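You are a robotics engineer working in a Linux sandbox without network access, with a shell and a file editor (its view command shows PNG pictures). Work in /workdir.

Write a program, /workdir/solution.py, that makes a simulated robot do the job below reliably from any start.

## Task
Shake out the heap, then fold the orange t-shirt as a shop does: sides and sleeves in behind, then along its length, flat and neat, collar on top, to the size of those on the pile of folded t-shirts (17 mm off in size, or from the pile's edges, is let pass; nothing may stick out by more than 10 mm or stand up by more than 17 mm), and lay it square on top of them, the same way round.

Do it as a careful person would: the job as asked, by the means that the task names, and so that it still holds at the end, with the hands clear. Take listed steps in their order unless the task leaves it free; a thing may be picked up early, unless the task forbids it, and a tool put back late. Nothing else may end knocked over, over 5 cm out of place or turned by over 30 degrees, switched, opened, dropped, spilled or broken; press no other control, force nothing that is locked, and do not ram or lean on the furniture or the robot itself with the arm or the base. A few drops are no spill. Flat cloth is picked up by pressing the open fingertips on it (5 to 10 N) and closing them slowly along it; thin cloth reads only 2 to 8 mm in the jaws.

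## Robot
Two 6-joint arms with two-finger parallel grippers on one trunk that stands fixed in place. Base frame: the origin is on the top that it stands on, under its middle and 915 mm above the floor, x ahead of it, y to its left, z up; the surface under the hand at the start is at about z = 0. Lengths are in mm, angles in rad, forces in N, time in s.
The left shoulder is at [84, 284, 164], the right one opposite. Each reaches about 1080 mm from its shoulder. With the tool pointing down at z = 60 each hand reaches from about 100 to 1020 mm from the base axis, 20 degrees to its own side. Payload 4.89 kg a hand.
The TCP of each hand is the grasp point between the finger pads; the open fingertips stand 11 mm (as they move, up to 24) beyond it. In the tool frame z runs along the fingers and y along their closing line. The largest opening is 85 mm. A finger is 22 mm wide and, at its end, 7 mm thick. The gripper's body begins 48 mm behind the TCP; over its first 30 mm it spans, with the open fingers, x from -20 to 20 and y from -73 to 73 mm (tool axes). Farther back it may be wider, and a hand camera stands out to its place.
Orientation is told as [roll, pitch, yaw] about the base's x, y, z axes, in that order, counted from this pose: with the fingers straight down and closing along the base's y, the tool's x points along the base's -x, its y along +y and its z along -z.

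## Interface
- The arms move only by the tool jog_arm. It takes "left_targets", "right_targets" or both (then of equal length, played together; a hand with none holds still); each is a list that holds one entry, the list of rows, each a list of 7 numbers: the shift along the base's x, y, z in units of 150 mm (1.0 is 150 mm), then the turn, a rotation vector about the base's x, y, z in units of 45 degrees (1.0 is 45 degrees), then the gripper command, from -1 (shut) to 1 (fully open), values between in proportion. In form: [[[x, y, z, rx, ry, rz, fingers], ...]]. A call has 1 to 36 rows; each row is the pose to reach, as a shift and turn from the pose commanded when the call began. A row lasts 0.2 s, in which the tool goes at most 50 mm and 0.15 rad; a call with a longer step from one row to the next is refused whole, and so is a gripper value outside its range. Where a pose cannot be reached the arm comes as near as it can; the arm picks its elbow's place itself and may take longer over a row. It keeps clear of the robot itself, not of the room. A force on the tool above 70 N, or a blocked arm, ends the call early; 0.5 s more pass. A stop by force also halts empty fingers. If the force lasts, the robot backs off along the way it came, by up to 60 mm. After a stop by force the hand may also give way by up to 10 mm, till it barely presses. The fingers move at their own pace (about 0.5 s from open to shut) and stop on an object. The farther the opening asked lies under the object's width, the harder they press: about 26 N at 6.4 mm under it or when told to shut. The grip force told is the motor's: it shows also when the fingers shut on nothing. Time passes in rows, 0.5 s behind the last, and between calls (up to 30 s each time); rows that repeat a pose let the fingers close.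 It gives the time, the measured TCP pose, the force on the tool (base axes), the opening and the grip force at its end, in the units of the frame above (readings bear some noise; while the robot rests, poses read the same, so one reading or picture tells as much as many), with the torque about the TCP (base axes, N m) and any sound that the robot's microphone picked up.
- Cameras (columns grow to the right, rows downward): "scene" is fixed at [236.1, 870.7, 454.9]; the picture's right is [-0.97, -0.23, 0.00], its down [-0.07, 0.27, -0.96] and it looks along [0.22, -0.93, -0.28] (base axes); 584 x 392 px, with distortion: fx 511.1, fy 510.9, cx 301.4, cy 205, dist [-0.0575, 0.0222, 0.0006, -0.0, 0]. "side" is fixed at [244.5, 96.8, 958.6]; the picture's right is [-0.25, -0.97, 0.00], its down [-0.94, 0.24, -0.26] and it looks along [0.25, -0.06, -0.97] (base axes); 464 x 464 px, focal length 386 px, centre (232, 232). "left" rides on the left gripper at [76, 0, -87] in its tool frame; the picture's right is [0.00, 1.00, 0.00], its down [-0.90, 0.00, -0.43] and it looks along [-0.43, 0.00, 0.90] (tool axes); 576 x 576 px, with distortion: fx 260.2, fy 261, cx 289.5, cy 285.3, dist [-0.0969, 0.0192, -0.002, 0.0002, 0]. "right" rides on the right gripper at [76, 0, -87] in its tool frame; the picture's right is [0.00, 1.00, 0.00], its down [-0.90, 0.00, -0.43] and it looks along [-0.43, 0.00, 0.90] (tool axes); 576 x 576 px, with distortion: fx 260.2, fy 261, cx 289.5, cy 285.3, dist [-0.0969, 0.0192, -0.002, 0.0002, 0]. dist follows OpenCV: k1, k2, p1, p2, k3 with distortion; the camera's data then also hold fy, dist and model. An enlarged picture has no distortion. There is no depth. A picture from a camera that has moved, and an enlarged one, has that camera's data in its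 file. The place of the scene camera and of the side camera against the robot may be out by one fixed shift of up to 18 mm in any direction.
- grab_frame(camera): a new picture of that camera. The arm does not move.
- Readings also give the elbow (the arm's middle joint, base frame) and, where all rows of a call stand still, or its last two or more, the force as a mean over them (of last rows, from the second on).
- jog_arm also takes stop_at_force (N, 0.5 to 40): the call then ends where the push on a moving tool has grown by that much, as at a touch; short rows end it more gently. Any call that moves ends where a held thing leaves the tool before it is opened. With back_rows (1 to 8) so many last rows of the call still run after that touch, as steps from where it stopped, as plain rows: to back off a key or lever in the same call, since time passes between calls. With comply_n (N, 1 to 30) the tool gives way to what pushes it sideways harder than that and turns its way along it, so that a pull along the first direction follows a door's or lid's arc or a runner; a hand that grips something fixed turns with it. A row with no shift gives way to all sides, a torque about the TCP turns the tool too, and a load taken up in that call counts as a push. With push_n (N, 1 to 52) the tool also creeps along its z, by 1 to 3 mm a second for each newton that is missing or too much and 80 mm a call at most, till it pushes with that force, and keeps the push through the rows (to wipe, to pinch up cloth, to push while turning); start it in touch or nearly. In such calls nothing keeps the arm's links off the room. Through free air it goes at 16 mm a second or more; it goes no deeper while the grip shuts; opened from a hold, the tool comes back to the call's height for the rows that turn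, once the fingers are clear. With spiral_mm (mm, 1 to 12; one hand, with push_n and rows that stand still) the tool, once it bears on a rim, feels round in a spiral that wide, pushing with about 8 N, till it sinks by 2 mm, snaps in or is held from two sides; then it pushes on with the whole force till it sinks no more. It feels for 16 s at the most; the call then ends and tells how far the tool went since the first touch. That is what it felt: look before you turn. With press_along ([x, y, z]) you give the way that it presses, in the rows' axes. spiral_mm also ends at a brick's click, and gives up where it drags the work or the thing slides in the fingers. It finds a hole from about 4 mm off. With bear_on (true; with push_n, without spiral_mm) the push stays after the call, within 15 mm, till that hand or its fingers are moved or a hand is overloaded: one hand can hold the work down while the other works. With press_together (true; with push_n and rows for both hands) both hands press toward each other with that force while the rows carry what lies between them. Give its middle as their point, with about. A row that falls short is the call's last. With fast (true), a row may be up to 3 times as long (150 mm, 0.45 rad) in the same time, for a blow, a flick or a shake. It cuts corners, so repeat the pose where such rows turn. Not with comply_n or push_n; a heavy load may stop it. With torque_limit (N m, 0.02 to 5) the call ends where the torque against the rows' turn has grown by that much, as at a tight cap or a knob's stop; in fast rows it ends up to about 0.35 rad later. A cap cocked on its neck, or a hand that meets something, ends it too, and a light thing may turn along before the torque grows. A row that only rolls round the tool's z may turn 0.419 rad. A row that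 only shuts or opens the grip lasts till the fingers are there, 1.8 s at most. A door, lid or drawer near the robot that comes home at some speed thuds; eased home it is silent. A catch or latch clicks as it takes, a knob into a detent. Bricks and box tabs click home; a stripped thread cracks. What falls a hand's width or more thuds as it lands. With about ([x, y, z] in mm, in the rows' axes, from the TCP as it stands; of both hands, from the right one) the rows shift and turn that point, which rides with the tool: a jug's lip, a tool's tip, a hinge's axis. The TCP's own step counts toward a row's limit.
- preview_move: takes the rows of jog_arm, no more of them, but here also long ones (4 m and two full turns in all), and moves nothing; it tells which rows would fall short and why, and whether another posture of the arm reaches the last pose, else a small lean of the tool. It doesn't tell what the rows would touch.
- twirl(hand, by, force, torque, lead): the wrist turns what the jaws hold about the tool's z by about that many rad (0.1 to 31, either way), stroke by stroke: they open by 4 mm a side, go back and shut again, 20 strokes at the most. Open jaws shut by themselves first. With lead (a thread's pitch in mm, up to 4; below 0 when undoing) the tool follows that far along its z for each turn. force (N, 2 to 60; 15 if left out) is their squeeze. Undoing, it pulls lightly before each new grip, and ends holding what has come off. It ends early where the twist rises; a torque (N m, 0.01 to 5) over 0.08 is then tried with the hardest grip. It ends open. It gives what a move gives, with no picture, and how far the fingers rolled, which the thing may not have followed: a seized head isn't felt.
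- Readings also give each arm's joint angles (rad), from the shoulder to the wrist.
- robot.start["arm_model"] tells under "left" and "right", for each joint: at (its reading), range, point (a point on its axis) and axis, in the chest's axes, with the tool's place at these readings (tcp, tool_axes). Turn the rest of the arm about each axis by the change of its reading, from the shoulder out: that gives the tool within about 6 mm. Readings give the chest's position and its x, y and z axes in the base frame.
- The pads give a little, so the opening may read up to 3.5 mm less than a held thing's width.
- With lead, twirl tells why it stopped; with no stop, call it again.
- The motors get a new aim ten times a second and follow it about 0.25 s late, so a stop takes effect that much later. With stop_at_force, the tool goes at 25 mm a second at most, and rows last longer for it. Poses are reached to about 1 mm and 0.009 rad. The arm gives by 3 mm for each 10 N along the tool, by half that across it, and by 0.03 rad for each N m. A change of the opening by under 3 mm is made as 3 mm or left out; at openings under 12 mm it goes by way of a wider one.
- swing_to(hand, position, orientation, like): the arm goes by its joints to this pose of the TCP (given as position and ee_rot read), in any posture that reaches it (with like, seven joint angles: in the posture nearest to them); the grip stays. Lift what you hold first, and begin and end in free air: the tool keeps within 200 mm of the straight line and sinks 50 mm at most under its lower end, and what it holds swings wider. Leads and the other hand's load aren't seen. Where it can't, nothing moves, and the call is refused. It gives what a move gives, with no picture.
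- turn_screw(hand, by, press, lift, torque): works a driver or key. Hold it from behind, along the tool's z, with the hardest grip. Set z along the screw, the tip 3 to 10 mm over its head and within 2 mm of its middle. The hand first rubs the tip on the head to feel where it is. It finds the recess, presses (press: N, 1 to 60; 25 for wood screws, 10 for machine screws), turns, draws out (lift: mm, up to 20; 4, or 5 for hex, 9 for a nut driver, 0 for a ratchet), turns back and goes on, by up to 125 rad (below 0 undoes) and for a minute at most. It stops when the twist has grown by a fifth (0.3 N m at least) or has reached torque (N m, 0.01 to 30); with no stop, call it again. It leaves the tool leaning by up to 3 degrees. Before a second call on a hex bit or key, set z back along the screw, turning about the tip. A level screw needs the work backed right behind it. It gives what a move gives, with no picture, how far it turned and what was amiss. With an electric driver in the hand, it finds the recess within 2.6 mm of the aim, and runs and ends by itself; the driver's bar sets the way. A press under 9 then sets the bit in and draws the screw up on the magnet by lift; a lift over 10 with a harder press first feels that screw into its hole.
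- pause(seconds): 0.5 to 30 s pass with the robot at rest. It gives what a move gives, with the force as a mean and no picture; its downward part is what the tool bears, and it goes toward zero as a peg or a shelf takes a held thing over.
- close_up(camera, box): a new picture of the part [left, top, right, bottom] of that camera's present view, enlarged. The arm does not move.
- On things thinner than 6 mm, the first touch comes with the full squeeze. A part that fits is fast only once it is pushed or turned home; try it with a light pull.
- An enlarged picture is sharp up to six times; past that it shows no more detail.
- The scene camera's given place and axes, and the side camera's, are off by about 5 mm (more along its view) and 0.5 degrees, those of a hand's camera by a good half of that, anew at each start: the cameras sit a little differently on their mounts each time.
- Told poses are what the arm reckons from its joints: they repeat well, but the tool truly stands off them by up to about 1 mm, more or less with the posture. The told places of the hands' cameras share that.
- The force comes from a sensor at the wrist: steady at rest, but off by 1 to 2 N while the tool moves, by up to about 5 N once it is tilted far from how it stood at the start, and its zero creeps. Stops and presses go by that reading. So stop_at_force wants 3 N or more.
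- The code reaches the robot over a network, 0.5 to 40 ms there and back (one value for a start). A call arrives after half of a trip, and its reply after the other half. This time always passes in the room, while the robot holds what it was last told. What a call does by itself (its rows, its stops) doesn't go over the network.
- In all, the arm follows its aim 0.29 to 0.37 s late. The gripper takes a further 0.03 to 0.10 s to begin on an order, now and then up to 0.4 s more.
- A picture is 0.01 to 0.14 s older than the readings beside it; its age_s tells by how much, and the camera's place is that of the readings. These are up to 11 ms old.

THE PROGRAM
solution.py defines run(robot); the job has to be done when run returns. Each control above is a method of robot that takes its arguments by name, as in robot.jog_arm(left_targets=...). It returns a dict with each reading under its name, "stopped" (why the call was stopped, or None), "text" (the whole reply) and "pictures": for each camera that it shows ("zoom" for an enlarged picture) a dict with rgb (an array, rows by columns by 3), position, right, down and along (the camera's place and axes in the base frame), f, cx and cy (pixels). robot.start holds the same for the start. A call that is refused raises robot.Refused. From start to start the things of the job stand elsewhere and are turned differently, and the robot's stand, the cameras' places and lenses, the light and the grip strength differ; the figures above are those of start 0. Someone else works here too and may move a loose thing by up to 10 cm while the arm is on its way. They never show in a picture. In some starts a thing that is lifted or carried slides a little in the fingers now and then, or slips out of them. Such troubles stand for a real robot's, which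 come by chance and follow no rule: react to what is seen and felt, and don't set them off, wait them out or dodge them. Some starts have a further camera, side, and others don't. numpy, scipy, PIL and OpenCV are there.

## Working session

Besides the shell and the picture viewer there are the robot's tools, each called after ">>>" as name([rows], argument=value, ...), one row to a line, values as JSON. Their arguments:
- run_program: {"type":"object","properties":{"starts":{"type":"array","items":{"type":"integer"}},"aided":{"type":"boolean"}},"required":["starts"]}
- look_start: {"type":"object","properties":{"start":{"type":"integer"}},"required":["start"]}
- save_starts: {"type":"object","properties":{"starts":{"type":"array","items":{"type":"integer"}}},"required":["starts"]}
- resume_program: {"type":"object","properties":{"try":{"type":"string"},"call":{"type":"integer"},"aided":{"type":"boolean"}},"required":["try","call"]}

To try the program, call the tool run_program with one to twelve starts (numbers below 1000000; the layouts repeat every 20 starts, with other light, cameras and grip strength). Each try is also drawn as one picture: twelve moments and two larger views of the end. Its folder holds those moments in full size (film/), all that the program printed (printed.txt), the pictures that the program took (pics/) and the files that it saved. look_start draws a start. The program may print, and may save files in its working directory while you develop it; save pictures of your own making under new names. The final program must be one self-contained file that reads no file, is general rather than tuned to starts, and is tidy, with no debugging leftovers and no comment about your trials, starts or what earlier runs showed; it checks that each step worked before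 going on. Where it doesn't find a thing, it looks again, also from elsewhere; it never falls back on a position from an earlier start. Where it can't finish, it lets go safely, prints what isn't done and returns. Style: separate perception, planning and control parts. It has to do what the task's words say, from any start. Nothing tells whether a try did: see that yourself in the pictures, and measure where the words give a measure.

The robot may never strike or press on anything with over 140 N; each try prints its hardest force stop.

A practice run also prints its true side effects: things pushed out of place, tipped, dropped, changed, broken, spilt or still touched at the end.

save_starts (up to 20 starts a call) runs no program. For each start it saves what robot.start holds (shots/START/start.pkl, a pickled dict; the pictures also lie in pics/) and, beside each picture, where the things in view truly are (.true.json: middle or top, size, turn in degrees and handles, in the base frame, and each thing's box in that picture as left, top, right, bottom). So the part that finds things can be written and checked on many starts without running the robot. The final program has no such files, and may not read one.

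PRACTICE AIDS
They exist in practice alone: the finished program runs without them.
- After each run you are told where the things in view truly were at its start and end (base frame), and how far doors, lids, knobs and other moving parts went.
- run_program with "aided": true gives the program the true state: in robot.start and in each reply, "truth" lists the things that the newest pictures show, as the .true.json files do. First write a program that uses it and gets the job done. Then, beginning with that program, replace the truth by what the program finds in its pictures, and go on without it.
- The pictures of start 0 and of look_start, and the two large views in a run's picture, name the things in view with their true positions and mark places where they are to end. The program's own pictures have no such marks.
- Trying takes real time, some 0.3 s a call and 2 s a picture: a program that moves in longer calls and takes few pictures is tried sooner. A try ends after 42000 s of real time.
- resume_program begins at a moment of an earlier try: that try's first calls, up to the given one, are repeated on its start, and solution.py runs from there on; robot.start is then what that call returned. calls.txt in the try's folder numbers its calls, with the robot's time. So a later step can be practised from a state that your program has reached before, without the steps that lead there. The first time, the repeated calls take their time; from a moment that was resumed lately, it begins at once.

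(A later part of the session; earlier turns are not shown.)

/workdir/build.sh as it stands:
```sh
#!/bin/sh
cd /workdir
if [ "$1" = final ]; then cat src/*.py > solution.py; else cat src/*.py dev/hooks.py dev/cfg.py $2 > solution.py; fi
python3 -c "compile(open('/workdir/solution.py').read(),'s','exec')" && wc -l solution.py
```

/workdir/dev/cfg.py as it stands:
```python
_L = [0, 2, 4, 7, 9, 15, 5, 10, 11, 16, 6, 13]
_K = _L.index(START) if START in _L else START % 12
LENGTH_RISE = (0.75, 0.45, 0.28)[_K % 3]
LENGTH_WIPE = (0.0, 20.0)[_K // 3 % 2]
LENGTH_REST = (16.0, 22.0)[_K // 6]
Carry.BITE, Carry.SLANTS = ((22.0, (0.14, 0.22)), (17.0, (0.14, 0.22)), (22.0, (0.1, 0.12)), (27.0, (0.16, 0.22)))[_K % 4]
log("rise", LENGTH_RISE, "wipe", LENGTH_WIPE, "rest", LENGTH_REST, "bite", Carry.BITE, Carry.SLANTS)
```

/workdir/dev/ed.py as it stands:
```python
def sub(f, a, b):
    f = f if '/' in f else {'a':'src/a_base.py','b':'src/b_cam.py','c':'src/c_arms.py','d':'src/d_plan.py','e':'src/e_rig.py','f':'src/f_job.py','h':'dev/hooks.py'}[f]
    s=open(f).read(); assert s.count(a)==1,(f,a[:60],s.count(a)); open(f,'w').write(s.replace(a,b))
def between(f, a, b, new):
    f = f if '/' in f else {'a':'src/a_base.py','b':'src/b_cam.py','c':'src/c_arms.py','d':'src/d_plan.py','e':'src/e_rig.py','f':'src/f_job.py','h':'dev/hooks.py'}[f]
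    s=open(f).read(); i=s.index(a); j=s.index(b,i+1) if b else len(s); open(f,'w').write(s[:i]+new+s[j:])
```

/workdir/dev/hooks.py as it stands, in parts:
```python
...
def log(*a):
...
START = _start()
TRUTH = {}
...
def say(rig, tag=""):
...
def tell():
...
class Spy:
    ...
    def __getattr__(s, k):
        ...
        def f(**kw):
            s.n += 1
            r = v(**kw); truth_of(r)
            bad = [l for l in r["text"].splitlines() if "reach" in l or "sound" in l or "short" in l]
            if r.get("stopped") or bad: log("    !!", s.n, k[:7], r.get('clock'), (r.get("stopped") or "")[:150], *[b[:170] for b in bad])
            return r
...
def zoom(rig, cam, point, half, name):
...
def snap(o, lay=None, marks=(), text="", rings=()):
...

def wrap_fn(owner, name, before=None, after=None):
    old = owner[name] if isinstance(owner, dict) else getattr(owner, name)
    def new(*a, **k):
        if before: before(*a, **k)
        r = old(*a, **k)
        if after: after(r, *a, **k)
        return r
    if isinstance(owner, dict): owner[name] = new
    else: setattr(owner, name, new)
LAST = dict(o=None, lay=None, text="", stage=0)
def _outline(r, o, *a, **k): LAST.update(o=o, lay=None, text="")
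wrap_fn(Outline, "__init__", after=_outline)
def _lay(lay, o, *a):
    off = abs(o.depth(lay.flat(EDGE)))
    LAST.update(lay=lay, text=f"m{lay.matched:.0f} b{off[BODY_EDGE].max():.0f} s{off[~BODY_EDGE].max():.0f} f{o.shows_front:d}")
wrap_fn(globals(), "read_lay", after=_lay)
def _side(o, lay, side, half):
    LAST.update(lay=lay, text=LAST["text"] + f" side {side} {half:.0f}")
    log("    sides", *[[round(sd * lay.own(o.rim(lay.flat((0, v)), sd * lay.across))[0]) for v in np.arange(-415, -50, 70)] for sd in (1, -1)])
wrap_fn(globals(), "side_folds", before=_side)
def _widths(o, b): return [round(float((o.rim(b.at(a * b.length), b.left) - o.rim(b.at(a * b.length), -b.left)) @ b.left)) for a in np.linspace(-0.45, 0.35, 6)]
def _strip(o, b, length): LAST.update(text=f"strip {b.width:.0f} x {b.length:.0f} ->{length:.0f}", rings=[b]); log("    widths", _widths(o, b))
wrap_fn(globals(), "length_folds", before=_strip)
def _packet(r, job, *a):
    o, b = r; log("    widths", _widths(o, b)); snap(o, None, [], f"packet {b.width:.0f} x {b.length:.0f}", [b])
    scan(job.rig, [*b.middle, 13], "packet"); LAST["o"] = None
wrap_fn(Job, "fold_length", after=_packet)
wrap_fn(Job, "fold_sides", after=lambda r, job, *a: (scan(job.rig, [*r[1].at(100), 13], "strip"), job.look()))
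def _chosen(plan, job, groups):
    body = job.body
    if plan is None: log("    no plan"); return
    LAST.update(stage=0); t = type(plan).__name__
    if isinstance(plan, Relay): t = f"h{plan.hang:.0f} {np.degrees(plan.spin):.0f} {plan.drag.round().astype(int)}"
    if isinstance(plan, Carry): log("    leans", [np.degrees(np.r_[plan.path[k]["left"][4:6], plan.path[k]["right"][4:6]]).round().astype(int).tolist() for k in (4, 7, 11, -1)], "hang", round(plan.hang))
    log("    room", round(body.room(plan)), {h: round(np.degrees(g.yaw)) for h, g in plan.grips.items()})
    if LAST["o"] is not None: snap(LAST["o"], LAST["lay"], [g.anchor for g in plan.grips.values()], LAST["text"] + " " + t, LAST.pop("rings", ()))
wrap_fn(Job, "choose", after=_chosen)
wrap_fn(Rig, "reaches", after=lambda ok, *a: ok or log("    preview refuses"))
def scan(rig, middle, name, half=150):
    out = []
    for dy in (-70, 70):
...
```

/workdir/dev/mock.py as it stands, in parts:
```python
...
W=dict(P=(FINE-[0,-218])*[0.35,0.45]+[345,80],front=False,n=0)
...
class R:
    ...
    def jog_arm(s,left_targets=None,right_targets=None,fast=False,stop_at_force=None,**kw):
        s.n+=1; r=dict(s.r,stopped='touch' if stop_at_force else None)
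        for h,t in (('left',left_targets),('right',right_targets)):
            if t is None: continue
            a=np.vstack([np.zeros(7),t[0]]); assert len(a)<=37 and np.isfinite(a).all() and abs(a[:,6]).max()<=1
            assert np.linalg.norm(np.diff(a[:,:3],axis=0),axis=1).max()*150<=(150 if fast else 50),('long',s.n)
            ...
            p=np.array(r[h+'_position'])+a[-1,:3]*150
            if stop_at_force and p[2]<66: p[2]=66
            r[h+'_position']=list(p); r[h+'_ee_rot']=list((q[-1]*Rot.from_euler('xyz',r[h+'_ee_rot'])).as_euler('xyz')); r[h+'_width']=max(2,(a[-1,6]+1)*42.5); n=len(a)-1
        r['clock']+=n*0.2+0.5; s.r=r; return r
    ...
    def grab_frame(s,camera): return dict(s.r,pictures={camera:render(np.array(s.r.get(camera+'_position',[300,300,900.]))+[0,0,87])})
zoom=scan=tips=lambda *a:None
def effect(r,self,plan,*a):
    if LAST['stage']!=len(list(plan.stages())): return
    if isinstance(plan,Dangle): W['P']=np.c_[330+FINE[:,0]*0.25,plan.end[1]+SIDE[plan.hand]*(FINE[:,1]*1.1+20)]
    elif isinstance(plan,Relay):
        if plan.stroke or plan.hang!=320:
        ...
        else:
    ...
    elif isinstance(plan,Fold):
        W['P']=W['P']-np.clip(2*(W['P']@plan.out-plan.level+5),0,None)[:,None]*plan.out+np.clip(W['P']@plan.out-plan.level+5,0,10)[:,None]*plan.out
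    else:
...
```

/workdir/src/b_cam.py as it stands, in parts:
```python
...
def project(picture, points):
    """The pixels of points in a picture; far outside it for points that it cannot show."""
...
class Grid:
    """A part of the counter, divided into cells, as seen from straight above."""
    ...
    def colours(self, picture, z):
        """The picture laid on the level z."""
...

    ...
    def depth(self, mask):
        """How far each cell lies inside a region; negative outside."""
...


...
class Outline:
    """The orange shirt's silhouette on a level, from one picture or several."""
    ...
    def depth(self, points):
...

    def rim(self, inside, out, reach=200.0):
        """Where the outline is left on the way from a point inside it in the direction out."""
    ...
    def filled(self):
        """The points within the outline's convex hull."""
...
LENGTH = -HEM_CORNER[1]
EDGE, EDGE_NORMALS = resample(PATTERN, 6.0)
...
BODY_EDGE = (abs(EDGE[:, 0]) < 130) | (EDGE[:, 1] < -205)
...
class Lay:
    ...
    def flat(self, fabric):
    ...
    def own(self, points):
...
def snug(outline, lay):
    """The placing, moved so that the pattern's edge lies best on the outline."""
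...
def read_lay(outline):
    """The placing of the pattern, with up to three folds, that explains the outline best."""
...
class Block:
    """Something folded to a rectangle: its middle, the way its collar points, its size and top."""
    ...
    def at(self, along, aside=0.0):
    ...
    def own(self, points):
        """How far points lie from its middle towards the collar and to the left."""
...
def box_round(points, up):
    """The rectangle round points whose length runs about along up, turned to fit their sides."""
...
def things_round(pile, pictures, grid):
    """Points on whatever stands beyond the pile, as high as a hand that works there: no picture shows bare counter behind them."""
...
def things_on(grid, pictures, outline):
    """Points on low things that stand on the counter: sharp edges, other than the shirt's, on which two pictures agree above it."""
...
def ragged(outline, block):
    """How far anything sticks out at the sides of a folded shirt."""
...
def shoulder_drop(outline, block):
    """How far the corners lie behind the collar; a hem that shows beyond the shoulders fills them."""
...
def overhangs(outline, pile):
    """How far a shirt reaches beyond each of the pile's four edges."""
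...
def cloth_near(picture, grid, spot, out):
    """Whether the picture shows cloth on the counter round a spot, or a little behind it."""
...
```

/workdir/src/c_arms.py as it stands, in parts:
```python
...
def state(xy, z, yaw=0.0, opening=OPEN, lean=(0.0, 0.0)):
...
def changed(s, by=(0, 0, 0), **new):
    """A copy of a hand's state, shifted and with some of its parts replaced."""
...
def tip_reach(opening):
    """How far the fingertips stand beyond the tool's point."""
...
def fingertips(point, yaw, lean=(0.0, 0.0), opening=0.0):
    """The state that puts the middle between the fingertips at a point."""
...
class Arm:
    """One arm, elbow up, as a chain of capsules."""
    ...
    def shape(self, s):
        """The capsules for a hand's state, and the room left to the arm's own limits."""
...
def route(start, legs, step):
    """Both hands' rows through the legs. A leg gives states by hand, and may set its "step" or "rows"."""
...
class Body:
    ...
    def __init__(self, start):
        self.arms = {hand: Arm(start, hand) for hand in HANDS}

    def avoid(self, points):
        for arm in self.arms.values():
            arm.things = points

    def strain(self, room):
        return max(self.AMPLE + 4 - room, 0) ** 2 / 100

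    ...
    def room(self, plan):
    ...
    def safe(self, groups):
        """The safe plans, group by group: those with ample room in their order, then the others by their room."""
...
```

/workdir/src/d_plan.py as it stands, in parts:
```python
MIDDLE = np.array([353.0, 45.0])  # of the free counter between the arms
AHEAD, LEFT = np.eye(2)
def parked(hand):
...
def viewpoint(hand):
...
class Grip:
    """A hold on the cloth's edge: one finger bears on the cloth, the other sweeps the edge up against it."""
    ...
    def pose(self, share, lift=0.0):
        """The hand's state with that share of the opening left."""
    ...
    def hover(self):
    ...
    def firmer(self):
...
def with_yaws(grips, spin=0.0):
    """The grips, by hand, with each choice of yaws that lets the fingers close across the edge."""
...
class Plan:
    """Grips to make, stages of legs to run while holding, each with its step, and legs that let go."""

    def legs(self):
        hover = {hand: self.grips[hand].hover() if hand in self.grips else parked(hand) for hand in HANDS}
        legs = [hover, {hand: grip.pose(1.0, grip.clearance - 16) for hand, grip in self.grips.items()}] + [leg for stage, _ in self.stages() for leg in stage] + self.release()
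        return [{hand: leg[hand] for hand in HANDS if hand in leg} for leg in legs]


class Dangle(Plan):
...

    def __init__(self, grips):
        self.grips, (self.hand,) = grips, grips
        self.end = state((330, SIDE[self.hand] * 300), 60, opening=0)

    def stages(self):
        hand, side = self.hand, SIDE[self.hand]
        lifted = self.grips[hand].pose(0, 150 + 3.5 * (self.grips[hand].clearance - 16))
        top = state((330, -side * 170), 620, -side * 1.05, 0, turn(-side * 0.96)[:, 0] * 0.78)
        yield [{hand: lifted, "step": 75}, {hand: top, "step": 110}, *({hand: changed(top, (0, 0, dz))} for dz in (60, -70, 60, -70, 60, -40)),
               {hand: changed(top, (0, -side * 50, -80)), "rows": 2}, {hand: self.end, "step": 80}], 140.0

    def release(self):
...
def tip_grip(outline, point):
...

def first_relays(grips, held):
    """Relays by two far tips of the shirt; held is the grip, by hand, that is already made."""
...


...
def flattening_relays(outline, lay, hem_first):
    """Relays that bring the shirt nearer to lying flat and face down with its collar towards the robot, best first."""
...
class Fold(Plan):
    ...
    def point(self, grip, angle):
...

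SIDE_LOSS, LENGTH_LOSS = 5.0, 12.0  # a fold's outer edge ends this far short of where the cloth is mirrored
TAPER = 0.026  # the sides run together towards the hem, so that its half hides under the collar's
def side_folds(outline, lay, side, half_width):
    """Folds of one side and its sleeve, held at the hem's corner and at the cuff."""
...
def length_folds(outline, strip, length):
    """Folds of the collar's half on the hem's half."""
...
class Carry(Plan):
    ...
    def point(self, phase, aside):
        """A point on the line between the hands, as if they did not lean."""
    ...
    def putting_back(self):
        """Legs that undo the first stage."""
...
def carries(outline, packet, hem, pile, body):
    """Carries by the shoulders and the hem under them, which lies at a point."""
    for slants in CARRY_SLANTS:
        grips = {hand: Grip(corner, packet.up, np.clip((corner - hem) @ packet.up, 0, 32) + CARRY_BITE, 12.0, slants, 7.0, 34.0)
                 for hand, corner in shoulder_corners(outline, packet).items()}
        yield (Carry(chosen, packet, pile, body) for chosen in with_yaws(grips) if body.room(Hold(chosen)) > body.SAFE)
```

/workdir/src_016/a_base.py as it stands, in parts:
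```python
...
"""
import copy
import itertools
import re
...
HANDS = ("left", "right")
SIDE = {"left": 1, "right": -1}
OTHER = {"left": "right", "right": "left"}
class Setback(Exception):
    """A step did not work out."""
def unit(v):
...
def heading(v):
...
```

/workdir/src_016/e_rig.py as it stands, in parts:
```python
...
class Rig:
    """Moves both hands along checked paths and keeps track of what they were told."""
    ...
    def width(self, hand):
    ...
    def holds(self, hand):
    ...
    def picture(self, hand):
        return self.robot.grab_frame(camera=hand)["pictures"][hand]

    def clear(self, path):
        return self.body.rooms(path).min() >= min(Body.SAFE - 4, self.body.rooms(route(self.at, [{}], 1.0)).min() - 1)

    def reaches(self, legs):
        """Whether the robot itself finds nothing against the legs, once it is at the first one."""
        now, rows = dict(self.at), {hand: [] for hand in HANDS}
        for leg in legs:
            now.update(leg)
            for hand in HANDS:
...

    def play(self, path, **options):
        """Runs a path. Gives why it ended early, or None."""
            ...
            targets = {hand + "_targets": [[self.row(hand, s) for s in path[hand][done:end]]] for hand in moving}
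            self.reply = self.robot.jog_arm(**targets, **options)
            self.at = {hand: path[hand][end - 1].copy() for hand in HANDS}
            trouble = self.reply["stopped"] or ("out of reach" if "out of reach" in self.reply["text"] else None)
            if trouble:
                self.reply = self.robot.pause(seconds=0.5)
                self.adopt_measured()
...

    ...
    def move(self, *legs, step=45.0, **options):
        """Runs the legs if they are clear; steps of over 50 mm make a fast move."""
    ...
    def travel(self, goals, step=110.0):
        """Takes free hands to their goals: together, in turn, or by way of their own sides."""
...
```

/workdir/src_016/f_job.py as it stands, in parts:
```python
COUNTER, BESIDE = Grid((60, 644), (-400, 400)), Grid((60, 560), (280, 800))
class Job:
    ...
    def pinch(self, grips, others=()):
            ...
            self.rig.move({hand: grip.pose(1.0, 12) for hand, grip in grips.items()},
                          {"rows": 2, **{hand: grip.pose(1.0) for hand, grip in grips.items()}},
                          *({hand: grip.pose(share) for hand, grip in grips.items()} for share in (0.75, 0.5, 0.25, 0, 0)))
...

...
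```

```bash
cd /workdir && cat > /tmp/e.py <<'E'
exec(open('/workdir/dev/ed.py').read())
sub('d','grip.pose(1.0, grip.clearance - 16)','grip.pose(1.0)')
sub('d','''        lifted = self.grips[hand].pose(0, 150 + 3.5 * (self.grips[hand].clearance - 16))
''','''        lifted = self.grips[hand].pose(0, np.interp(self.grips[hand].anchor[1], (280, 380), (150, 430)))
''')
sub('d','12.0, slants, 7.0, 34.0)','12.0, slants, 7.0)')
sub('d','body.room(Hold(chosen))','body.room(Plan(chosen))')
sub('d','''    def legs(self):
        hover''','''    def __init__(self, grips):
        self.grips = grips

    def stages(self):
        return []

    def release(self):
        return []

    def legs(self):
        hover''')
sub('d','''def first_relays(''','''def dangles(outline, skip):
    """Dangles by the shirt's tips, those that stand out most first, after skipping so many."""
    tips = outline.tips()[:6]
    for tip in tips[skip:] + tips[:skip]:
        for hand in HANDS[::1 if tip[1] > 150 else -1]:
            yield map(Dangle, with_yaws({hand: tip_grip(outline, tip)}))


def fetches(outline):
    """Dangles by a pinch on top of a shirt that lies on other things."""
    for way in (AHEAD, AHEAD - LEFT, -LEFT):
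        spot = outline.rim(outline.middle, unit(way)) - 30 * unit(way)
        yield map(Dangle, with_yaws({"left": Grip(spot, unit(way), 30.0, 10.0, clearance=100.0)}))


def first_relays(''')
sub('e','''        now, rows = dict(self.at), {hand: [] for hand in HANDS}
        for leg in legs:
''','''        now, rows = dict(self.at), {hand: [] for hand in HANDS}
        for leg in [{hand: (now[hand] + legs[0][hand]) / 2 for hand in HANDS}] + legs:
''')
sub('e','''        return all(short.strip() == "1" for short in re.findall(r"fall short: row ([\\d, ]+)", text))''',
'''        return all(int(row) <= 2 for rows in re.findall(r"fall short: row ([\\d, ]+)", text) for row in re.findall(r"\\d+", rows))''')
sub('e','''        return self.robot.grab_frame(camera=hand)["pictures"][hand]
''','''        return self.robot.grab_frame(camera=hand)["pictures"][hand]

    def close_up(self, hand, point, half):
        """An enlarged picture of what lies round a point."""
        picture = self.picture(hand)
        middle, reach = project(picture, point), half * picture["f"] / np.linalg.norm(point - picture["position"])
        box = np.clip([middle - reach, middle + reach], 0, picture["rgb"].shape[1::-1]).astype(int)
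        return self.robot.close_up(camera=hand, box=box.ravel().tolist())["pictures"]["zoom"]
''')
open('/workdir/src/f_job.py','w').write('''COUNTER, AROUND, BESIDE = Grid((60, 644), (-400, 400)), Grid((220, 680), (-400, 330)), Grid((60, 560), (280, 800))
PILE_VIEWS = (((400, 420), (380, 620)), ((340, 400), (320, 660)), ((470, 380), (440, 600)))
OFF_SIZE, OFF_EDGE, STICK_OUT, STAND_UP = 17.0, 17.0, 10.0, 17.0  # what the task lets pass
MARGINS = (3.0, 2.0, 1.0, 0.0, 0.0)  # kept to these limits, attempt by attempt
TIME = 1500.0  # no new attempt begins after so many seconds


class Hands:
    """Looking, gripping and running plans."""

    def __init__(self, robot):
        self.rig = Rig(robot)
        self.body = self.rig.body

    def counter_views(self, shift=(0, 0, 0)):
        self.rig.travel({hand: changed(viewpoint(hand), shift) for hand in HANDS})
        return [self.rig.picture(hand) for hand in HANDS]

    def pile_views(self, places=PILE_VIEWS[0]):
        pictures = []
        for place in places:
            self.rig.travel({"left": state(place, 380), "right": viewpoint("right")})
            pictures.append(self.rig.picture("left"))
        return pictures

    def feel_top(self, pile):
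        """The pile's height, felt with a fingertip."""
        above = fingertips(np.r_[pile.at(65, 55), pile.top + 30], 0.0, opening=15.0)
        self.rig.travel({"left": above})
        touched = self.rig.move({"left": changed(above, (0, 0, -45))}, step=5.0, stop_at_force=3.0)
        top = self.rig.at["left"][2] - tip_reach(15) + 1 if touched else pile.top + 10
        self.rig.move({"left": above})
        return top

    def choose(self, groups):
        return next((plan for plan in self.body.safe(groups) if self.rig.reaches(plan.legs())), None)

    def plan(self, groups):
        plan = self.choose(groups)
        if plan is None:
            raise Setback("the arms cannot reach the shirt")
        return plan

    def touch_down(self, grips):
        """Sets the open fingers on the cloth. Gives how much higher than planned each hand has to stay."""
        lifts = {hand: 0.0 for hand in grips}
        self.rig.move({hand: grip.pose(1.0, grip.clearance) for hand, grip in grips.items()})
        while grips:
            stop = self.rig.move({hand: grip.pose(1.0) for hand, grip in grips.items()}, step=5.0, stop_at_force=12.0)
            stopped = [hand for hand in grips if stop and hand + " hand" in stop]
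            lifts.update({hand: max(self.rig.at[hand][2] - grips[hand].pose(1.0)[2] - 2, 0) for hand in stopped})
            grips = {hand: grip for hand, grip in grips.items() if stopped and hand not in stopped}
        return lifts

    def pinch(self, grips):
        """Makes the grips; a hand that gets too little cloth tries again, deeper and firmer."""
        self.rig.travel({hand: grips[hand].hover() if hand in grips else parked(hand) for hand in HANDS if not self.rig.holds(hand)})
        for _ in range(3):
            lifts = self.touch_down(grips)
            self.rig.move(*({hand: grip.pose(share, lifts[hand]) for hand, grip in grips.items()} for share in (0.75, 0.5, 0.25, 0, 0)))
            grips = {hand: grip.firmer() for hand, grip in grips.items() if self.rig.width(hand) < 1.15}
            if not grips:
                return
            self.rig.move({"rows": 3, **{hand: changed(self.rig.at[hand], (0, 0, 4), opening=grip.opening) for hand, grip in grips.items()}},
                          {hand: grip.hover() for hand, grip in grips.items()})
        raise Setback("the fingers do not get hold of the cloth")

    def run_stage(self, plan, legs, step):
        self.rig.move(*legs, step=step)
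        if not all(map(self.rig.holds, plan.grips)):
            raise Setback("the cloth slipped from the fingers")

    def finish(self, plan, first=0):
        for stage in list(plan.stages())[first:]:
            self.run_stage(plan, *stage)
        self.rig.move(*plan.release())

    def perform(self, plan):
        self.pinch(plan.grips)
        self.finish(plan)

    def open(self, hands):
        self.rig.move({"rows": 3, **{hand: changed(self.rig.at[hand], (0, 0, 5), opening=50) for hand in hands}})

    def let_go(self):
        """Opens the fingers; what they hold in the air, one hand first trails on the counter."""
        hand = next((hand for hand in HANDS if self.rig.holds(hand) and self.rig.at[hand][2] > 95), None)
        try:
            if hand:
                self.open([OTHER[hand]])
                self.rig.travel({hand: changed(self.rig.at[hand], z=430), OTHER[hand]: changed(self.rig.at[OTHER[hand]], z=430)}, 70.0)
                self.rig.travel({hand: state((330, -SIDE[hand] * 40), 480, opening=0), OTHER[hand]: parked(OTHER[hand])}, 70.0)
                self.rig.travel({hand: state((330, SIDE[hand] * 220), 60, opening=0)}, 70.0)
        except Setback as setback:
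            print("Letting go here:", setback)
        self.open(HANDS)


class Job(Hands):
    """The steps of the task, each one checked before the next."""

    def __init__(self, robot):
        super().__init__(robot)
        self.shakes, self.margin, self.last_chance = 0, 0.0, False
        self.clutter = np.zeros((0, 3))

    def demand(self, what, measure, limit):
        if measure > limit - self.margin:
            if not self.last_chance:
                raise Setback(f"{what} by {measure:.0f} mm")
            print(f"Not as asked: {what} by {measure:.0f} mm")

    def find_pile(self):
        for places in PILE_VIEWS:
            pictures = self.pile_views(places)
            pile = find_pile(pictures, BESIDE)
            if pile is not None:
                self.body.avoid(np.vstack([self.clutter, things_round(pile, pictures, BESIDE)]))
                return pile
        raise Setback("the pile was not found")

    def find_shirt(self):
        """The shirt's outline on the counter; from the pile, the shirt is first fetched back."""
        for shift, places in zip(((0, 0, 0), (0, 0, 0), (60, 0, 90)), PILE_VIEWS):
            with contextlib.suppress(Setback):
                pictures = self.counter_views(shift)
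                outline = Outline(pictures, COUNTER)
                if not len(self.clutter):
                    self.clutter = things_on(AROUND, pictures, outline)
                    self.body.avoid(np.vstack([self.clutter, self.body.things]))
                return outline
            with contextlib.suppress(Setback):
                outline = Outline(self.pile_views(places), BESIDE, 50.0)
                return self.perform(self.plan(fetches(outline))) or self.find_shirt()
            self.let_go()
        raise Setback("the shirt was not found")

    def shake_out(self, outline):
        """Dangles the shirt by one tip after another till it lies long, then spreads it between two."""
        plans, self.shakes = dangles(outline, self.shakes % 3), self.shakes + 1
        for enough in (420, 380, 380, 300):
            plan = self.plan(plans)
            self.pinch(plan.grips)
            self.run_stage(plan, *next(plan.stages()))
            held, hand = plan.hand, OTHER[plan.hand]
            self.rig.travel({hand: viewpoint(hand)})
            outline = Outline([self.rig.picture(hand)], COUNTER)
            reach = np.linalg.norm(outline.edge - plan.end[:2], axis=1)
            grips = [{hand: tip_grip(outline, tip)} for tip in outline.edge[np.argsort(-reach)[:24:4]]]
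            relay = reach.max() > enough and self.choose(first_relays(grips[0], {held: Grip(plan.end[:2], SIDE[held] * LEFT, 0.0)}))
            if relay:
                self.pinch({hand: relay.grips[hand]})
                return self.finish(relay)
            self.rig.move(*plan.release())
            plans = (map(Dangle, with_yaws(grip)) for grip in grips)
        raise Setback("the shirt does not come apart")

    def spread(self):
        """Brings the shirt to lie flat, face down, with its collar towards the robot."""
        misses, relays_in_a_row, plan = 0, 0, None
        for _ in range(16):
            outline = self.find_shirt()
            hem_first, plan = plan is None or not plan.by_hem, None
            lay = read_lay(outline) if outline.area > 45000 else None
            if lay is not None and lay.matched > 380:
                if not outline.shows_front and lay.up @ AHEAD < -0.96 and np.linalg.norm(lay.flat((0, -LENGTH / 2)) - MIDDLE) < 35:
                    if abs(outline.depth(lay.flat(EDGE[BODY_EDGE]))).max() < 13 + 4 * misses:
                        return outline, lay
                    misses += 1
                if relays_in_a_row < 7:
                    plan = self.choose(flattening_relays(outline, lay, hem_first))
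            relays_in_a_row = 0 if plan is None else relays_in_a_row + 1
            try:
                if plan is None:
                    self.shake_out(outline)
                else:
                    self.perform(plan)
            except Setback:
                self.let_go()
        raise Setback("the shirt does not lie flat")

    def fold_sides(self, outline, lay, pile):
        half_width = aim = pile.width / 2 - 4
        for side in (1, -1):
            self.perform(self.plan(side_folds(outline, lay, side, aim)))
            outline = Outline(self.counter_views(), COUNTER, 6.0)
            lay = snug(outline, lay)
            reached = [side * lay.own(outline.rim(lay.flat((0, v)), side * lay.across))[0] for v in np.arange(-260, -50, 25)]
            aim = half_width + (half_width - np.median(reached)) / 2
        strip = box_round(outline.points, lay.up)
        self.demand("the width is off", abs(strip.width + 5 - pile.width), OFF_SIZE)
        self.demand("a side sticks out", ragged(outline, strip), STICK_OUT + 5)
        return outline, strip

    def check_shape(self, outline, packet, pile):
        self.demand("the width is off", abs(packet.width - pile.width), OFF_SIZE)
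        self.demand("the length is off", abs(packet.length - pile.length), OFF_SIZE)
        self.demand("a side sticks out", ragged(outline, packet), STICK_OUT)
        self.demand("the hem sticks out", 12 - shoulder_drop(outline, packet), STICK_OUT)

    def see_packet(self, up, pile):
        outline = Outline(self.counter_views(), COUNTER, 13.0)
        packet = box_round(outline.filled(), up)
        self.check_shape(outline, packet, pile)
        return outline, packet

    def fold_length(self, outline, strip, pile):
        self.perform(self.plan(length_folds(outline, strip, pile.length - 7)))
        return self.see_packet(-strip.up, pile)

    def carry(self, outline, packet, hem, pile):
        """Lays the folded shirt on the pile. If the hem stays behind, it is put back and gripped deeper."""
        for deeper in (0, 8, 16):
            plan = self.plan(carries(outline, packet, hem - packet.up * deeper, pile, self.body))
            self.pinch(plan.grips)
            self.run_stage(plan, *next(plan.stages()))
            if not any(cloth_near(self.rig.picture(hand), COUNTER, grip.anchor, grip.out) for hand, grip in plan.grips.items()):
                return self.finish(plan, 1)
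            self.rig.move(*plan.putting_back(), step=40.0)
            outline, packet = self.see_packet(packet.up, pile)
        raise Setback("the fingers do not get hold of all layers")

    def check_laid(self, pile):
        outline = Outline(self.pile_views(), BESIDE, pile.top + 10)
        laid = box_round(outline.filled(), pile.up)
        self.check_shape(outline, laid, pile)
        self.demand("the shirt sticks out over the pile", overhangs(outline, pile).max(), STICK_OUT)
        self.demand("the shirt is short of the pile's edge", -overhangs(outline, pile).min(), OFF_EDGE)

    def attempt(self, pile):
        outline, strip = self.fold_sides(*self.spread(), pile)
        outline, packet = self.fold_length(outline, strip, pile)
        top, pile = pile.top, self.find_pile()
        pile.top = top
        self.carry(outline, packet, strip.at(-strip.length / 2), pile)
        self.check_laid(pile)

    def do(self):
        pile = self.find_pile()
        pile.top = self.feel_top(pile)
        for count, self.margin in enumerate(MARGINS, 1):
            self.last_chance = count == len(MARGINS) or self.rig.reply["clock"] > TIME
            try:
                return self.attempt(pile)
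            except Setback as setback:
                if self.last_chance:
                    raise
                print("Starting over:", setback)
                self.let_go()


def run(robot):
    job = Job(robot)
    try:
        job.do()
    except Setback as setback:
        print("Not done:", setback)
        job.let_go()
''')
sub('a','import copy\n','import contextlib\nimport copy\n')
sub('c','''        self.arms = {hand: Arm(start, hand) for hand in HANDS}

    def avoid(self, points):
''','''        self.arms = {hand: Arm(start, hand) for hand in HANDS}
        self.avoid(np.zeros((0, 3)))

    def avoid(self, points):
        self.things = points
''')
E
python3 /tmp/e.py
```

```text
(no output)
```

```bash
cd /workdir && cat > /tmp/e.py <<'E'
exec(open('/workdir/dev/ed.py').read())
between('f','    def find_shirt(self):','    def shake_out(','''    def find_shirt(self):
        """The shirt's outline on the counter; from the pile, the shirt is first fetched back."""
        for shift, places in zip(((0, 0, 0), (0, 0, 0), (60, 0, 90), (0, -80, 90), (0, 0, 0)), itertools.cycle(PILE_VIEWS)):
            with contextlib.suppress(Setback):
                pictures = self.counter_views(shift)
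                outline = Outline(pictures, COUNTER)
                if self.clutter is None:
                    self.clutter = things_on(AROUND, pictures, outline)
                self.body.avoid(self.clutter)
                return outline
            try:
                self.perform(self.plan(fetches(Outline(self.pile_views(places), BESIDE, 50.0))))
            except Setback:
                self.let_go()
        raise Setback("the shirt was not found")

''')
sub('f','self.clutter = np.zeros((0, 3))','self.clutter = None')
sub('f','self.body.avoid(np.vstack([self.clutter, things_round(pile, pictures, BESIDE)]))','self.body.avoid("beyond the pile", things_round(pile, pictures, BESIDE))')
sub('f','''                if self.clutter is None:
                    self.clutter = things_on(AROUND, pictures, outline)
                self.body.avoid(self.clutter)
''','''                if "on the counter" not in self.body.things:
                    self.body.avoid("on the counter", things_on(AROUND, pictures, outline))
''')
sub('f','''        self.clutter = None
''','')
between('c','        self.avoid(np.zeros((0, 3)))','    def strain(','''        self.things = {}

    def avoid(self, where, points):
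        self.things[where] = points
        for arm in self.arms.values():
            arm.things = np.vstack(list(self.things.values()))

''')
sub('f','''        self.rig.move({"rows": 3, **{hand: changed(self.rig.at[hand], (0, 0, 5), opening=50) for hand in hands}})
''','''        self.rig.play(route(self.rig.at, [{"rows": 3, **{hand: changed(self.rig.at[hand], (0, 0, 5), opening=50) for hand in hands}}], 5.0))
''')
sub('e','''            self.reply = self.robot.jog_arm(**targets, **options)
''','''            try:
                self.reply = self.robot.jog_arm(**targets, **options)
            except self.robot.Refused as refusal:
                return str(refusal)
''')
h=open('/workdir/dev/hooks.py').read(); h=h[:h.index('def wrap_fn(')]
h=h.replace('if r.get("stopped") or bad: log(','bad = [b for b in bad if "every row is in reach" not in b]\n            if r.get("stopped") or bad: log(')
h+='''def wrap_fn(owner, name, before=None, after=None):
    old = owner[name] if isinstance(owner, dict) else getattr(owner, name)
    def new(*a, **k):
        if before: before(*a, **k)
        r = old(*a, **k)
        if after: after(r, *a, **k)
        return r
    if isinstance(owner, dict): owner[name] = new
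    else: setattr(owner, name, new)
LAST = dict(o=None, lay=None, text="", stage=0, n=0, pats=0, redo=0)
def _outline(r, o, pictures, grid, z=3.0): o.rgb = grid.colours(pictures[-1], z); LAST.update(o=o, lay=None, text="")
wrap_fn(Outline, "__init__", after=_outline)
def _lay(lay, o, *a):
    off = abs(o.depth(lay.flat(EDGE)))
    LAST.update(lay=lay, text=f"m{lay.matched:.0f} b{off[BODY_EDGE].max():.0f} f{o.shows_front:d}")
wrap_fn(globals(), "read_lay", after=_lay)
def _side(o, lay, side, half):
    LAST.update(lay=lay, text=LAST["text"] + f" side {side} {half:.0f}")
    log("    sides", *[[round(sd * lay.own(o.rim(lay.flat((0, v)), sd * lay.across))[0]) for v in np.arange(-415, -50, 70)] for sd in (1, -1)])
wrap_fn(globals(), "side_folds", before=_side)
def _widths(o, b): return [round(float((o.rim(b.at(a * b.length), b.left) - o.rim(b.at(a * b.length), -b.left)) @ b.left)) for a in np.linspace(-0.45, 0.35, 6)]
def _strip(o, b, length): LAST.update(text=f"strip {b.width:.0f} x {b.length:.0f} r{ragged(o, b):.0f}", rings=[b]); log("    widths", _widths(o, b))
wrap_fn(globals(), "length_folds", before=_strip)
def _shape(job, o, b, pile):
    text = f"{b.width:.0f} x {b.length:.0f} r{ragged(o, b):.0f} d{shoulder_drop(o, b):.0f}"
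    if o.grid is BESIDE:
        snap(o, None, [], f"laid {text} o{overhangs(o, pile).round().astype(int).tolist()} {np.degrees(heading(b.up) - heading(pile.up)):.0f}".replace(", ", ","), [b, pile]); log("    piles", piles())
        P = scan(job.rig, [*pile.middle, 55], "laid")
        job.rig.travel({"left": state((420, 250), 300, -np.pi / 2, lean=(0, 0.5))}); zoom(job.rig, "left", [*pile.middle, 45], 150, f"laid_side{LAST['n']}")
        if LAST["pats"]: pats(job, P, o, pile)
        if LAST["redo"]: LAST["redo"] -= 1; raise Setback("forced redo")
    else:
        snap(o, None, [], "packet " + text, [b]); scan(job.rig, [*b.middle, 13], "packet"); LAST["o"] = None
wrap_fn(Job, "check_shape", before=_shape)
def _chosen(plan, job, groups):
    body = job.body
    if plan is None: log("    no plan"); return
    LAST.update(stage=0); t = type(plan).__name__
    if isinstance(plan, Relay): t = f"h{plan.hang:.0f} {np.degrees(plan.spin):.0f} {plan.drag.round().astype(int)}"
    if isinstance(plan, Carry): log("    leans", [np.degrees(np.r_[plan.path[k]["left"][4:6], plan.path[k]["right"][4:6]]).round().astype(int).tolist() for k in (4, 7, 11, -1)], "hang", round(plan.hang), "open", [round(g.opening) for g in plan.grips.values()], plan.grips["left"].slants)
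    log("    room", round(body.room(plan)), {h: round(np.degrees(g.yaw)) for h, g in plan.grips.items()})
    if LAST["o"] is not None and not isinstance(plan, Carry): snap(LAST["o"], LAST["lay"], [g.anchor for g in plan.grips.values()], LAST["text"] + " " + t, LAST.pop("rings", ()))
wrap_fn(Job, "choose", after=_chosen)
wrap_fn(Rig, "reaches", after=lambda ok, *a: ok or log("    preview refuses"))
def scan(rig, middle, name, half=150):
    out = []; LAST["n"] += 1
    for dx, dy in ((0, -70), (0, 70), (-100, 0)):
        rig.travel({"left": state((max(middle[0] + 130, 440) + dx, middle[1] + dy), 340 + middle[2]), "right": parked("right")})
        out.append(dict(rig.close_up("left", np.array(middle, float), 1.15 * half)))
    o = TRUTH.get("orange t-shirt", {})
    pickle.dump((middle, out, o.get("top_z")), open(f"{name}{LAST['n']}.pkl", "wb")); log("    scan", name, LAST["n"]); tell()
    return out
def sweep(pictures, grid, levels):
    blur = lambda a, s: cv2.GaussianBlur(a, (0, 0), s); scores = []
    for z in levels:
        vs = []
        for p in pictures:
            v = np.log(grid.colours(p, z).sum(-1, dtype=np.float32) + 10); v = blur(v, 0.8) - blur(v, 3.0); vs.append(v / np.sqrt(blur(v * v, 3.0) + 1e-5))
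        scores.append(blur(np.min([blur(a * b, 2.0) for a, b in itertools.combinations(vs, 2)], 0), 2.5))
    s = np.array(scores); return np.asarray(levels)[s.argmax(0)], s.max(0)
def pats(job, P, o, pile):
    g = Grid(pile.middle[0] + np.array([-140, 140]), pile.middle[1] + np.array([-140, 140]), 1.0)
    z, c = sweep(P, g, np.arange(42, 104, 1.5)); z = ndi.median_filter(np.where((c > 0.3) & (o.depth(g.points) > 10), z, 0), 7); rig = job.rig
    for k in range(LAST["pats"]):
        spot = g.points[np.unravel_index(np.argmax(z), z.shape)]; h = z.max(); z[np.linalg.norm(g.points - spot, axis=-1) < 45] = 0
        down = [fingertips(np.r_[spot, 47], yaw, lean, 20.0) for lean in ((0, 0), (-0.3, 0), (-0.6, 0)) for yaw in (0.0, -1.5)]
        down = [s for s in down if job.body.arms["left"].shape(s)[1] > 20]
        if not down: log("    pat unreachable", spot.round()); continue
        up = changed(down[0], (0, 0, 50)); rig.travel({"left": up}); rig.move({"left": changed(up, (0, 0, -25))})
        rig.move({"left": down[0]}, step=5.0, stop_at_force=8.0); say(rig, "pat"); rig.move({"left": up}); rig.travel({"left": state((440, 500), 395)}); rig.picture("left")
        log("    pat", spot.round(), h); tell()
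    scan(rig, [*pile.middle, 55], "patted"); log("    piles", piles())
wrap_fn(Setback, "__init__", before=lambda s, *a: log("SETBACK", *a))
wrap_fn(Job, "pinch", after=lambda r, job, *a: say(job.rig, "pinched"))
wrap_fn(Job, "touch_down", after=lambda r, job, *a: any(r.values()) and log("    lifts", r))
wrap_fn(Grip, "firmer", before=lambda g: log("SETBACK-retry grip"))
def _near(r, pic, grid, spot, out):
    LAST["n"] += 1; im = pic["rgb"][:, :, ::-1].copy(); b = Block(spot, out, 0, 0)
    cv2.polylines(im, [project(pic, np.array([[*b.at(a, s), 3] for a, s in ((25, 35), (25, -35), (-45, -35), (-45, 35))])).astype(np.int32)], True, (0, 0, 255) if r else (0, 255, 0), 2)
    cv2.imwrite(f"near{LAST['n']:02d}.png", im); log("SETBACK-near" if r else "    clear", LAST["n"]); tell()
wrap_fn(globals(), "cloth_near", after=_near)
def _stage(r, job, plan, *a):
    LAST["stage"] += 1; say(job.rig, "hold")
wrap_fn(Job, "run_stage", after=_stage)
def _pile(p, job):
    log("pile", p.middle.round(), np.degrees(heading(p.up)).round(1), round(p.width), round(p.length), p.top, piles())
def piles(): return [(o["centre"], o["yaw"] + 90, o["tilt"]) for k, o in TRUTH.items() if k.startswith("folded")]
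wrap_fn(Job, "find_pile", after=_pile)
_run = run
def run(robot):
    try: _run(Spy(robot)); log("END")
    except Exception:
        import traceback
        log(traceback.format_exc()); print("error")
'''
open('/workdir/dev/hooks.py','w').write(h)
open('/workdir/dev/cfg.py','w').write('''_L = [21, 28, 23, 32, 34, 37, 38, 39, 20, 25, 31, 27]
_K = _L.index(START) if START in _L else START % 12
TIME = 300.0
LAST.update(pats=3 * (_K % 2), redo=int(_K in (2, 5, 8)))
log("pats", LAST["pats"], "redo", LAST["redo"])
''')
sub('/workdir/dev/mock.py','zoom=scan=tips=lambda *a:None','zoom=scan=tips=pats=lambda *a:None')
sub('/workdir/dev/mock.py',"stopped='touch' if stop_at_force else None","stopped='touch' if stop_at_force==3 else None")
sub('/workdir/dev/mock.py',"if stop_at_force and p[2]<66","if stop_at_force==3 and p[2]<66")
sub('/workdir/dev/mock.py',"W['P']=W['P']-np.clip(2*(W['P']@plan.out-plan.level+5)","plan.level=plan.through@plan.out; W['P']=W['P']-np.clip(2*(W['P']@plan.out-plan.level+5)")
sub('/workdir/dev/mock.py',"    if LAST['stage']!=len(list(plan.stages())): return\n","    if isinstance(plan,Carry) and LAST['stage']==1: W['Q']=W['P']; W['P']=W['P']-[150,0]\n    if LAST['stage']!=len(list(plan.stages())): return\n    if isinstance(plan,Carry): W['P']=W['Q']\n    if isinstance(plan,Dangle): W['z']=3\n")
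E
python3 /tmp/e.py && ./build.sh && python3 dev/mock.py 23 2>&1 | tail -60
```

```text
1471 solution.py
Traceback (most recent call last):
  File "/workdir/dev/mock.py", line 11, in <module>
    PILE=Block(np.array(b[0]['centre'][:2]),turn(np.radians(b[0]['yaw']+90))[:,0],178,220)
                        ~^^^
IndexError: list index out of range
```

```bash
cd /workdir && python3 dev/mock.py 20 2>&1 | tail -60
```

```text
pats 0 redo 1
pile [302. 514.] 3.0 190 235 32.0 []
    room 57 {'right': -41}
  v1 s20 v1  Dangle
    room 16 {'left': 39, 'right': 0}
  v2 s20 v2  h320 -2 [-1  0]
    room 28 {'left': 54, 'right': 54}
  v3 s20 v3 m840 b189 f0 h380 -60 [0 1]
    room 53 {'left': -6, 'right': -6}
  v4 s20 v4 m1656 b3 f1 h416 -84 [1 0]
    sides [158, 160, 162, 164, 200, 178] [157, 159, 163, 163, 200, 180]
    room 17 {'left': 0, 'right': 0}
  v5 s20 v5 m1656 b3 f0 side 1 91 Fold
    sides [85, 85, 89, 89, 91, 93] [158, 158, 162, 164, 200, 181]
    room 37 {'left': 0, 'right': 0}
  v6 s20 v6  side -1 91 Fold
    widths [169, 171, 177, 179, 183, 187]
    room 23 {'left': -90, 'right': 90}
  v7 s20 v7 strip 178 x 436 r6 Fold
  v8 s20 v8 packet 182 x 238 r5 d14
pile [302. 514.] 3.0 190 235 32.0 []
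    leans [[-29, -2, -12, 17], [-40, -2, -41, 15], [-17, -1, -12, 11], [0, 0, -1, 11]] hang 171 open [65, 67] (0.14, 0.22)
    room 23 {'left': -91, 'right': 89}
    clear 1
    clear 2
  v9 s20 v9 laid 182 x 238 r3 d14 o[3,3,1,-2] 3
    piles []
SETBACK forced redo
SETBACK the shirt is not in view
    room 58 {'left': -90}
  v10 s20 v10  Dangle
    room 51 {'left': -19}
  v11 s20 v11  Dangle
    room 21 {'right': 37, 'left': 0}
  v12 s20 v12  h320 -2 [-1  0]
    room 28 {'left': 54, 'right': 54}
  v13 s20 v13 m840 b189 f0 h380 -60 [0 1]
    room 53 {'left': -6, 'right': -6}
  v14 s20 v14 m1656 b3 f1 h416 -84 [1 0]
    sides [158, 160, 162, 164, 200, 178] [157, 159, 163, 163, 200, 180]
    room 17 {'left': 0, 'right': 0}
  v15 s20 v15 m1656 b3 f0 side 1 91 Fold
    sides [85, 85, 89, 89, 91, 93] [158, 158, 162, 164, 200, 181]
    room 37 {'left': 0, 'right': 0}
  v16 s20 v16  side -1 91 Fold
    widths [169, 171, 177, 179, 183, 187]
    room 23 {'left': -90, 'right': 90}
  v17 s20 v17 strip 178 x 436 r6 Fold
  v18 s20 v18 packet 182 x 238 r5 d14
pile [302. 514.] 3.0 190 235 32.0 []
    leans [[-29, -2, -12, 17], [-40, -2, -41, 15], [-17, -1, -12, 11], [0, 0, -1, 11]] hang 171 open [65, 67] (0.14, 0.22)
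    room 23 {'left': -91, 'right': 89}
    clear 3
    clear 4
  v19 s20 v19 laid 182 x 238 r3 d14 o[3,3,1,-2] 3
    piles []
END
Starting over: forced redo
clock 269 calls 145 cpu 21
```

```bash
cd /workdir && sed -i 's/SIDE_LOSS, LENGTH_LOSS = 5.0, 12.0/SIDE_LOSS, LENGTH_LOSS = 5.0, 11.0/' src/d_plan.py && ./build.sh
```

```text
1471 solution.py
```

>>> run_program(starts=[21,28], aided=true)

```text
start 21: the program ran to its end; ended at 687 s after 468 calls; force stops 0; side effects: none; picture: runs/017_start21/film.png
truly, at the start (base frame, mm): orange t-shirt middle [354.0, 77.0, 32.0], its own corners (two of the hem, then the upper outer ends) [[350.0, 156.0, 1.0], [358.0, 84.0, 1.0], [256.0, 28.0, 1.0], [431.0, 132.0, 1.0]], the middle of its top edge [332.0, -7.0, 5.0], 21% lying open; salad spinner crank middle [580.0, 375.0, 69.0], turned to -0.0 degrees (shut 0.0, open 360.0); salad spinner lid middle [578.0, 530.0, 148.0], turned to -0.0 degrees (shut 0.0, open 100.0); nutcracker lever middle [813.0, 381.0, 245.0], turned to 85.0 degrees (shut 0.0, open 85.0); walnut middle [667.0, 285.0, 14.0], turned -86.0 degrees; salad spinner middle [580.0, 522.0, 70.0], turned -90.0 degrees; salad spinner basket middle [580.0, 530.0, 63.0], turned to 0.0 degrees (shut 0.0, open 90.0); walnut middle [681.0, 217.0, 14.0], turned -49.0 degrees; walnut middle [680.0, 131.0, 14.0], turned -20.0 degrees; paper towel roll middle [800.0, 510.0, 140.0], turned 0.0 degrees; sealed box of foil sheets middle [765.0, -100.0, 45.0], turned -76.0 degrees; ramekin middle [583.0, -265.0, 23.0], turned -117.0 degrees; nutcracker middle [817.0, 278.0, 37.0], turned 3.0 degrees; folded green t-shirt middle [302.0, 539.0, 10.0], turned -87.0 degrees; folded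 blue t-shirt middle [306.0, 584.0, 31.0], turned -67.0 degrees
truly, at the end (base frame, mm): orange t-shirt middle [296.0, 580.0, 54.0], its own corners (two of the hem, then the upper outer ends) [[360.0, 630.0, 51.0], [383.0, 582.0, 48.0], [349.0, 538.0, 51.0], [314.0, 631.0, 52.0]], the middle of its top edge [397.0, 631.0, 43.0], 28% lying open; salad spinner crank middle [588.0, 378.0, 69.0], turned to 0.0 degrees (shut 0.0, open 360.0); salad spinner lid middle [592.0, 533.0, 148.0], turned to -0.0 degrees (shut 0.0, open 100.0); walnut middle [667.0, 285.0, 14.0], turned -86.0 degrees; walnut middle [681.0, 217.0, 14.0], turned -49.0 degrees; walnut middle [680.0, 131.0, 14.0], turned -20.0 degrees; salad spinner middle [593.0, 526.0, 70.0], turned -92.0 degrees; salad spinner basket middle [594.0, 533.0, 63.0], turned to 0.2 degrees (shut 0.0, open 90.0); nutcracker lever middle [813.0, 381.0, 245.0], turned to 85.0 degrees (shut 0.0, open 85.0); folded green t-shirt middle [299.0, 541.0, 10.0], turned -85.0 degrees; folded blue t-shirt middle [302.0, 586.0, 31.0], turned -66.0 degrees
truly, parts that move: salad spinner crank turns from 0 (shut) to 360 (open) degrees: -0 at the start, -0 to -0 on the way, 0 at the end; salad spinner lid turns from 0 (shut) to 100 (open) degrees: -0 at the start, -0 to 7.5 on the way, -0 at the end; nutcracker lever turns from 0 (shut) to 85 (open) degrees: 85 at the start, 85 to 85 on the way, 85 at the end; salad spinner basket turns from 0 (shut) to 90 (open) degrees: 0 at the start, 0 to 0.2 on the way, 0.2 at the end; hand coffee mill crank turns from 0 (shut) to 360 (open) degrees: 0 at the start, 0 to 0 on the way, 0 at the end; hand coffee mill grounds drawer slides from 0 (shut) to 75 (open) mm: 0 at the start,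 0 to 0 on the way, 0 at the end
Starting over: the length is off by 15 mm
Starting over: a side sticks out by 74 mm
Not as asked: the shirt sticks out over the pile by 9 mm

start 28: the program ran to its end; ended at 748 s after 460 calls; force stops 0; side effects: spinner lid is still touched; child tee is still touched; picture: runs/017_start28/film.png
truly, at the start (base frame, mm): orange t-shirt middle [354.0, 77.0, 32.0], its own corners (two of the hem, then the upper outer ends) [[350.0, 156.0, 1.0], [358.0, 84.0, 1.0], [256.0, 28.0, 1.0], [431.0, 132.0, 1.0]], the middle of its top edge [332.0, -7.0, 5.0], 21% lying open; salad spinner lid middle [578.0, 530.0, 148.0], turned to -0.0 degrees (shut 0.0, open 100.0); salad spinner crank middle [580.0, 375.0, 69.0], turned to -0.0 degrees (shut 0.0, open 360.0); sealed box of foil sheets middle [765.0, -100.0, 45.0], turned -76.0 degrees; salad spinner basket middle [580.0, 530.0, 63.0], turned to -0.0 degrees (shut 0.0, open 90.0); salad spinner middle [580.0, 522.0, 70.0], turned -90.0 degrees; ramekin middle [563.0, -242.0, 23.0], turned -112.0 degrees; nutcracker lever middle [833.0, 378.0, 245.0], turned to 85.0 degrees (shut 0.0, open 85.0); walnut middle [668.0, 274.0, 14.0], turned -103.0 degrees; walnut middle [701.0, 148.0, 14.0], turned -4.0 degrees; walnut middle [687.0, 206.0, 14.0], turned -50.0 degrees; paper towel roll middle [800.0, 505.0, 140.0], turned 1.0 degrees; folded green t-shirt middle [266.0, 514.0, 10.0], turned -95.0 degrees
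truly, at the end (base frame, mm): orange t-shirt middle [359.0, 640.0, 56.0], its own corners (two of the hem, then the upper outer ends) [[441.0, 620.0, 33.0], [342.0, 712.0, 23.0], [369.0, 547.0, 45.0], [358.0, 646.0, 55.0]], the middle of its top edge [458.0, 594.0, 34.0], 24% lying open; folded blue t-shirt middle [361.0, 621.0, 26.0], turned -94.0 degrees; hand coffee mill grounds drawer middle [502.0, 810.0, 35.0], slid to 0.0 (shut 0.0, open 75.0); hand coffee mill crank middle [465.0, 810.0, 169.0], turned to 0.0 degrees (shut 0.0, open 360.0); hand coffee mill middle [530.0, 810.0, 74.0], turned -90.0 degrees; folded green t-shirt middle [266.0, 514.0, 10.0], turned -95.0 degrees; salad spinner lid middle [597.0, 527.0, 150.0], turned to 0.6 degrees (shut 0.0, open 100.0); lid middle [266.0, 764.0, 56.0], turned -89.0 degrees; salad spinner basket middle [598.0, 527.0, 63.0], turned to -0.2 degrees (shut 0.0, open 90.0); salad spinner middle [599.0, 519.0, 71.0], turned -87.0 degrees; salad spinner crank middle [607.0, 372.0, 69.0], turned to 0.4 degrees (shut 0.0, open 360.0); rinsed brussels sprout middle [722.0, 689.0, 16.0], turned 19.0 degrees; walnut middle [668.0, 274.0, 14.0], turned -103.0 degrees; white plate middle [558.0, 1050.0, 74.0], turned -90.0 degrees; white plate middle [559.0, 1050.0, 83.0], turned -90.0 degrees; white plate middle [560.0, 1051.0, 92.0], turned -90.0 degrees
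truly, parts that move: salad spinner lid turns from 0 (shut) to 100 (open) degrees: -0 at the start, -0 to 0.6 on the way, 0.6 at the end; salad spinner crank turns from 0 (shut) to 360 (open) degrees: -0 at the start, -0 to 0.4 on the way, 0.4 at the end; salad spinner basket turns from 0 (shut) to 90 (open) degrees: -0 at the start, -0.6 to -0 on the way, -0.2 at the end; nutcracker lever turns from 0 (shut) to 85 (open) degrees: 85 at the start, 85 to 85 on the way, 85 at the end; hand coffee mill crank turns from 0 (shut) to 360 (open) degrees: 0 at the start, 0 to 0 on the way, 0 at the end; hand coffee mill grounds drawer slides from 0 (shut) to 75 (open) mm: 0 at the start, 0 to 0 on the way, 0 at the end
Starting over: a side sticks out by 13 mm
Starting over: the width is off by 30 mm
Not done: stopped in row 18 (right hand): the arm was blocked (forearm on the other arm); the commanded pose is now the measured one
Letting go here: the arms have no way to a place
```

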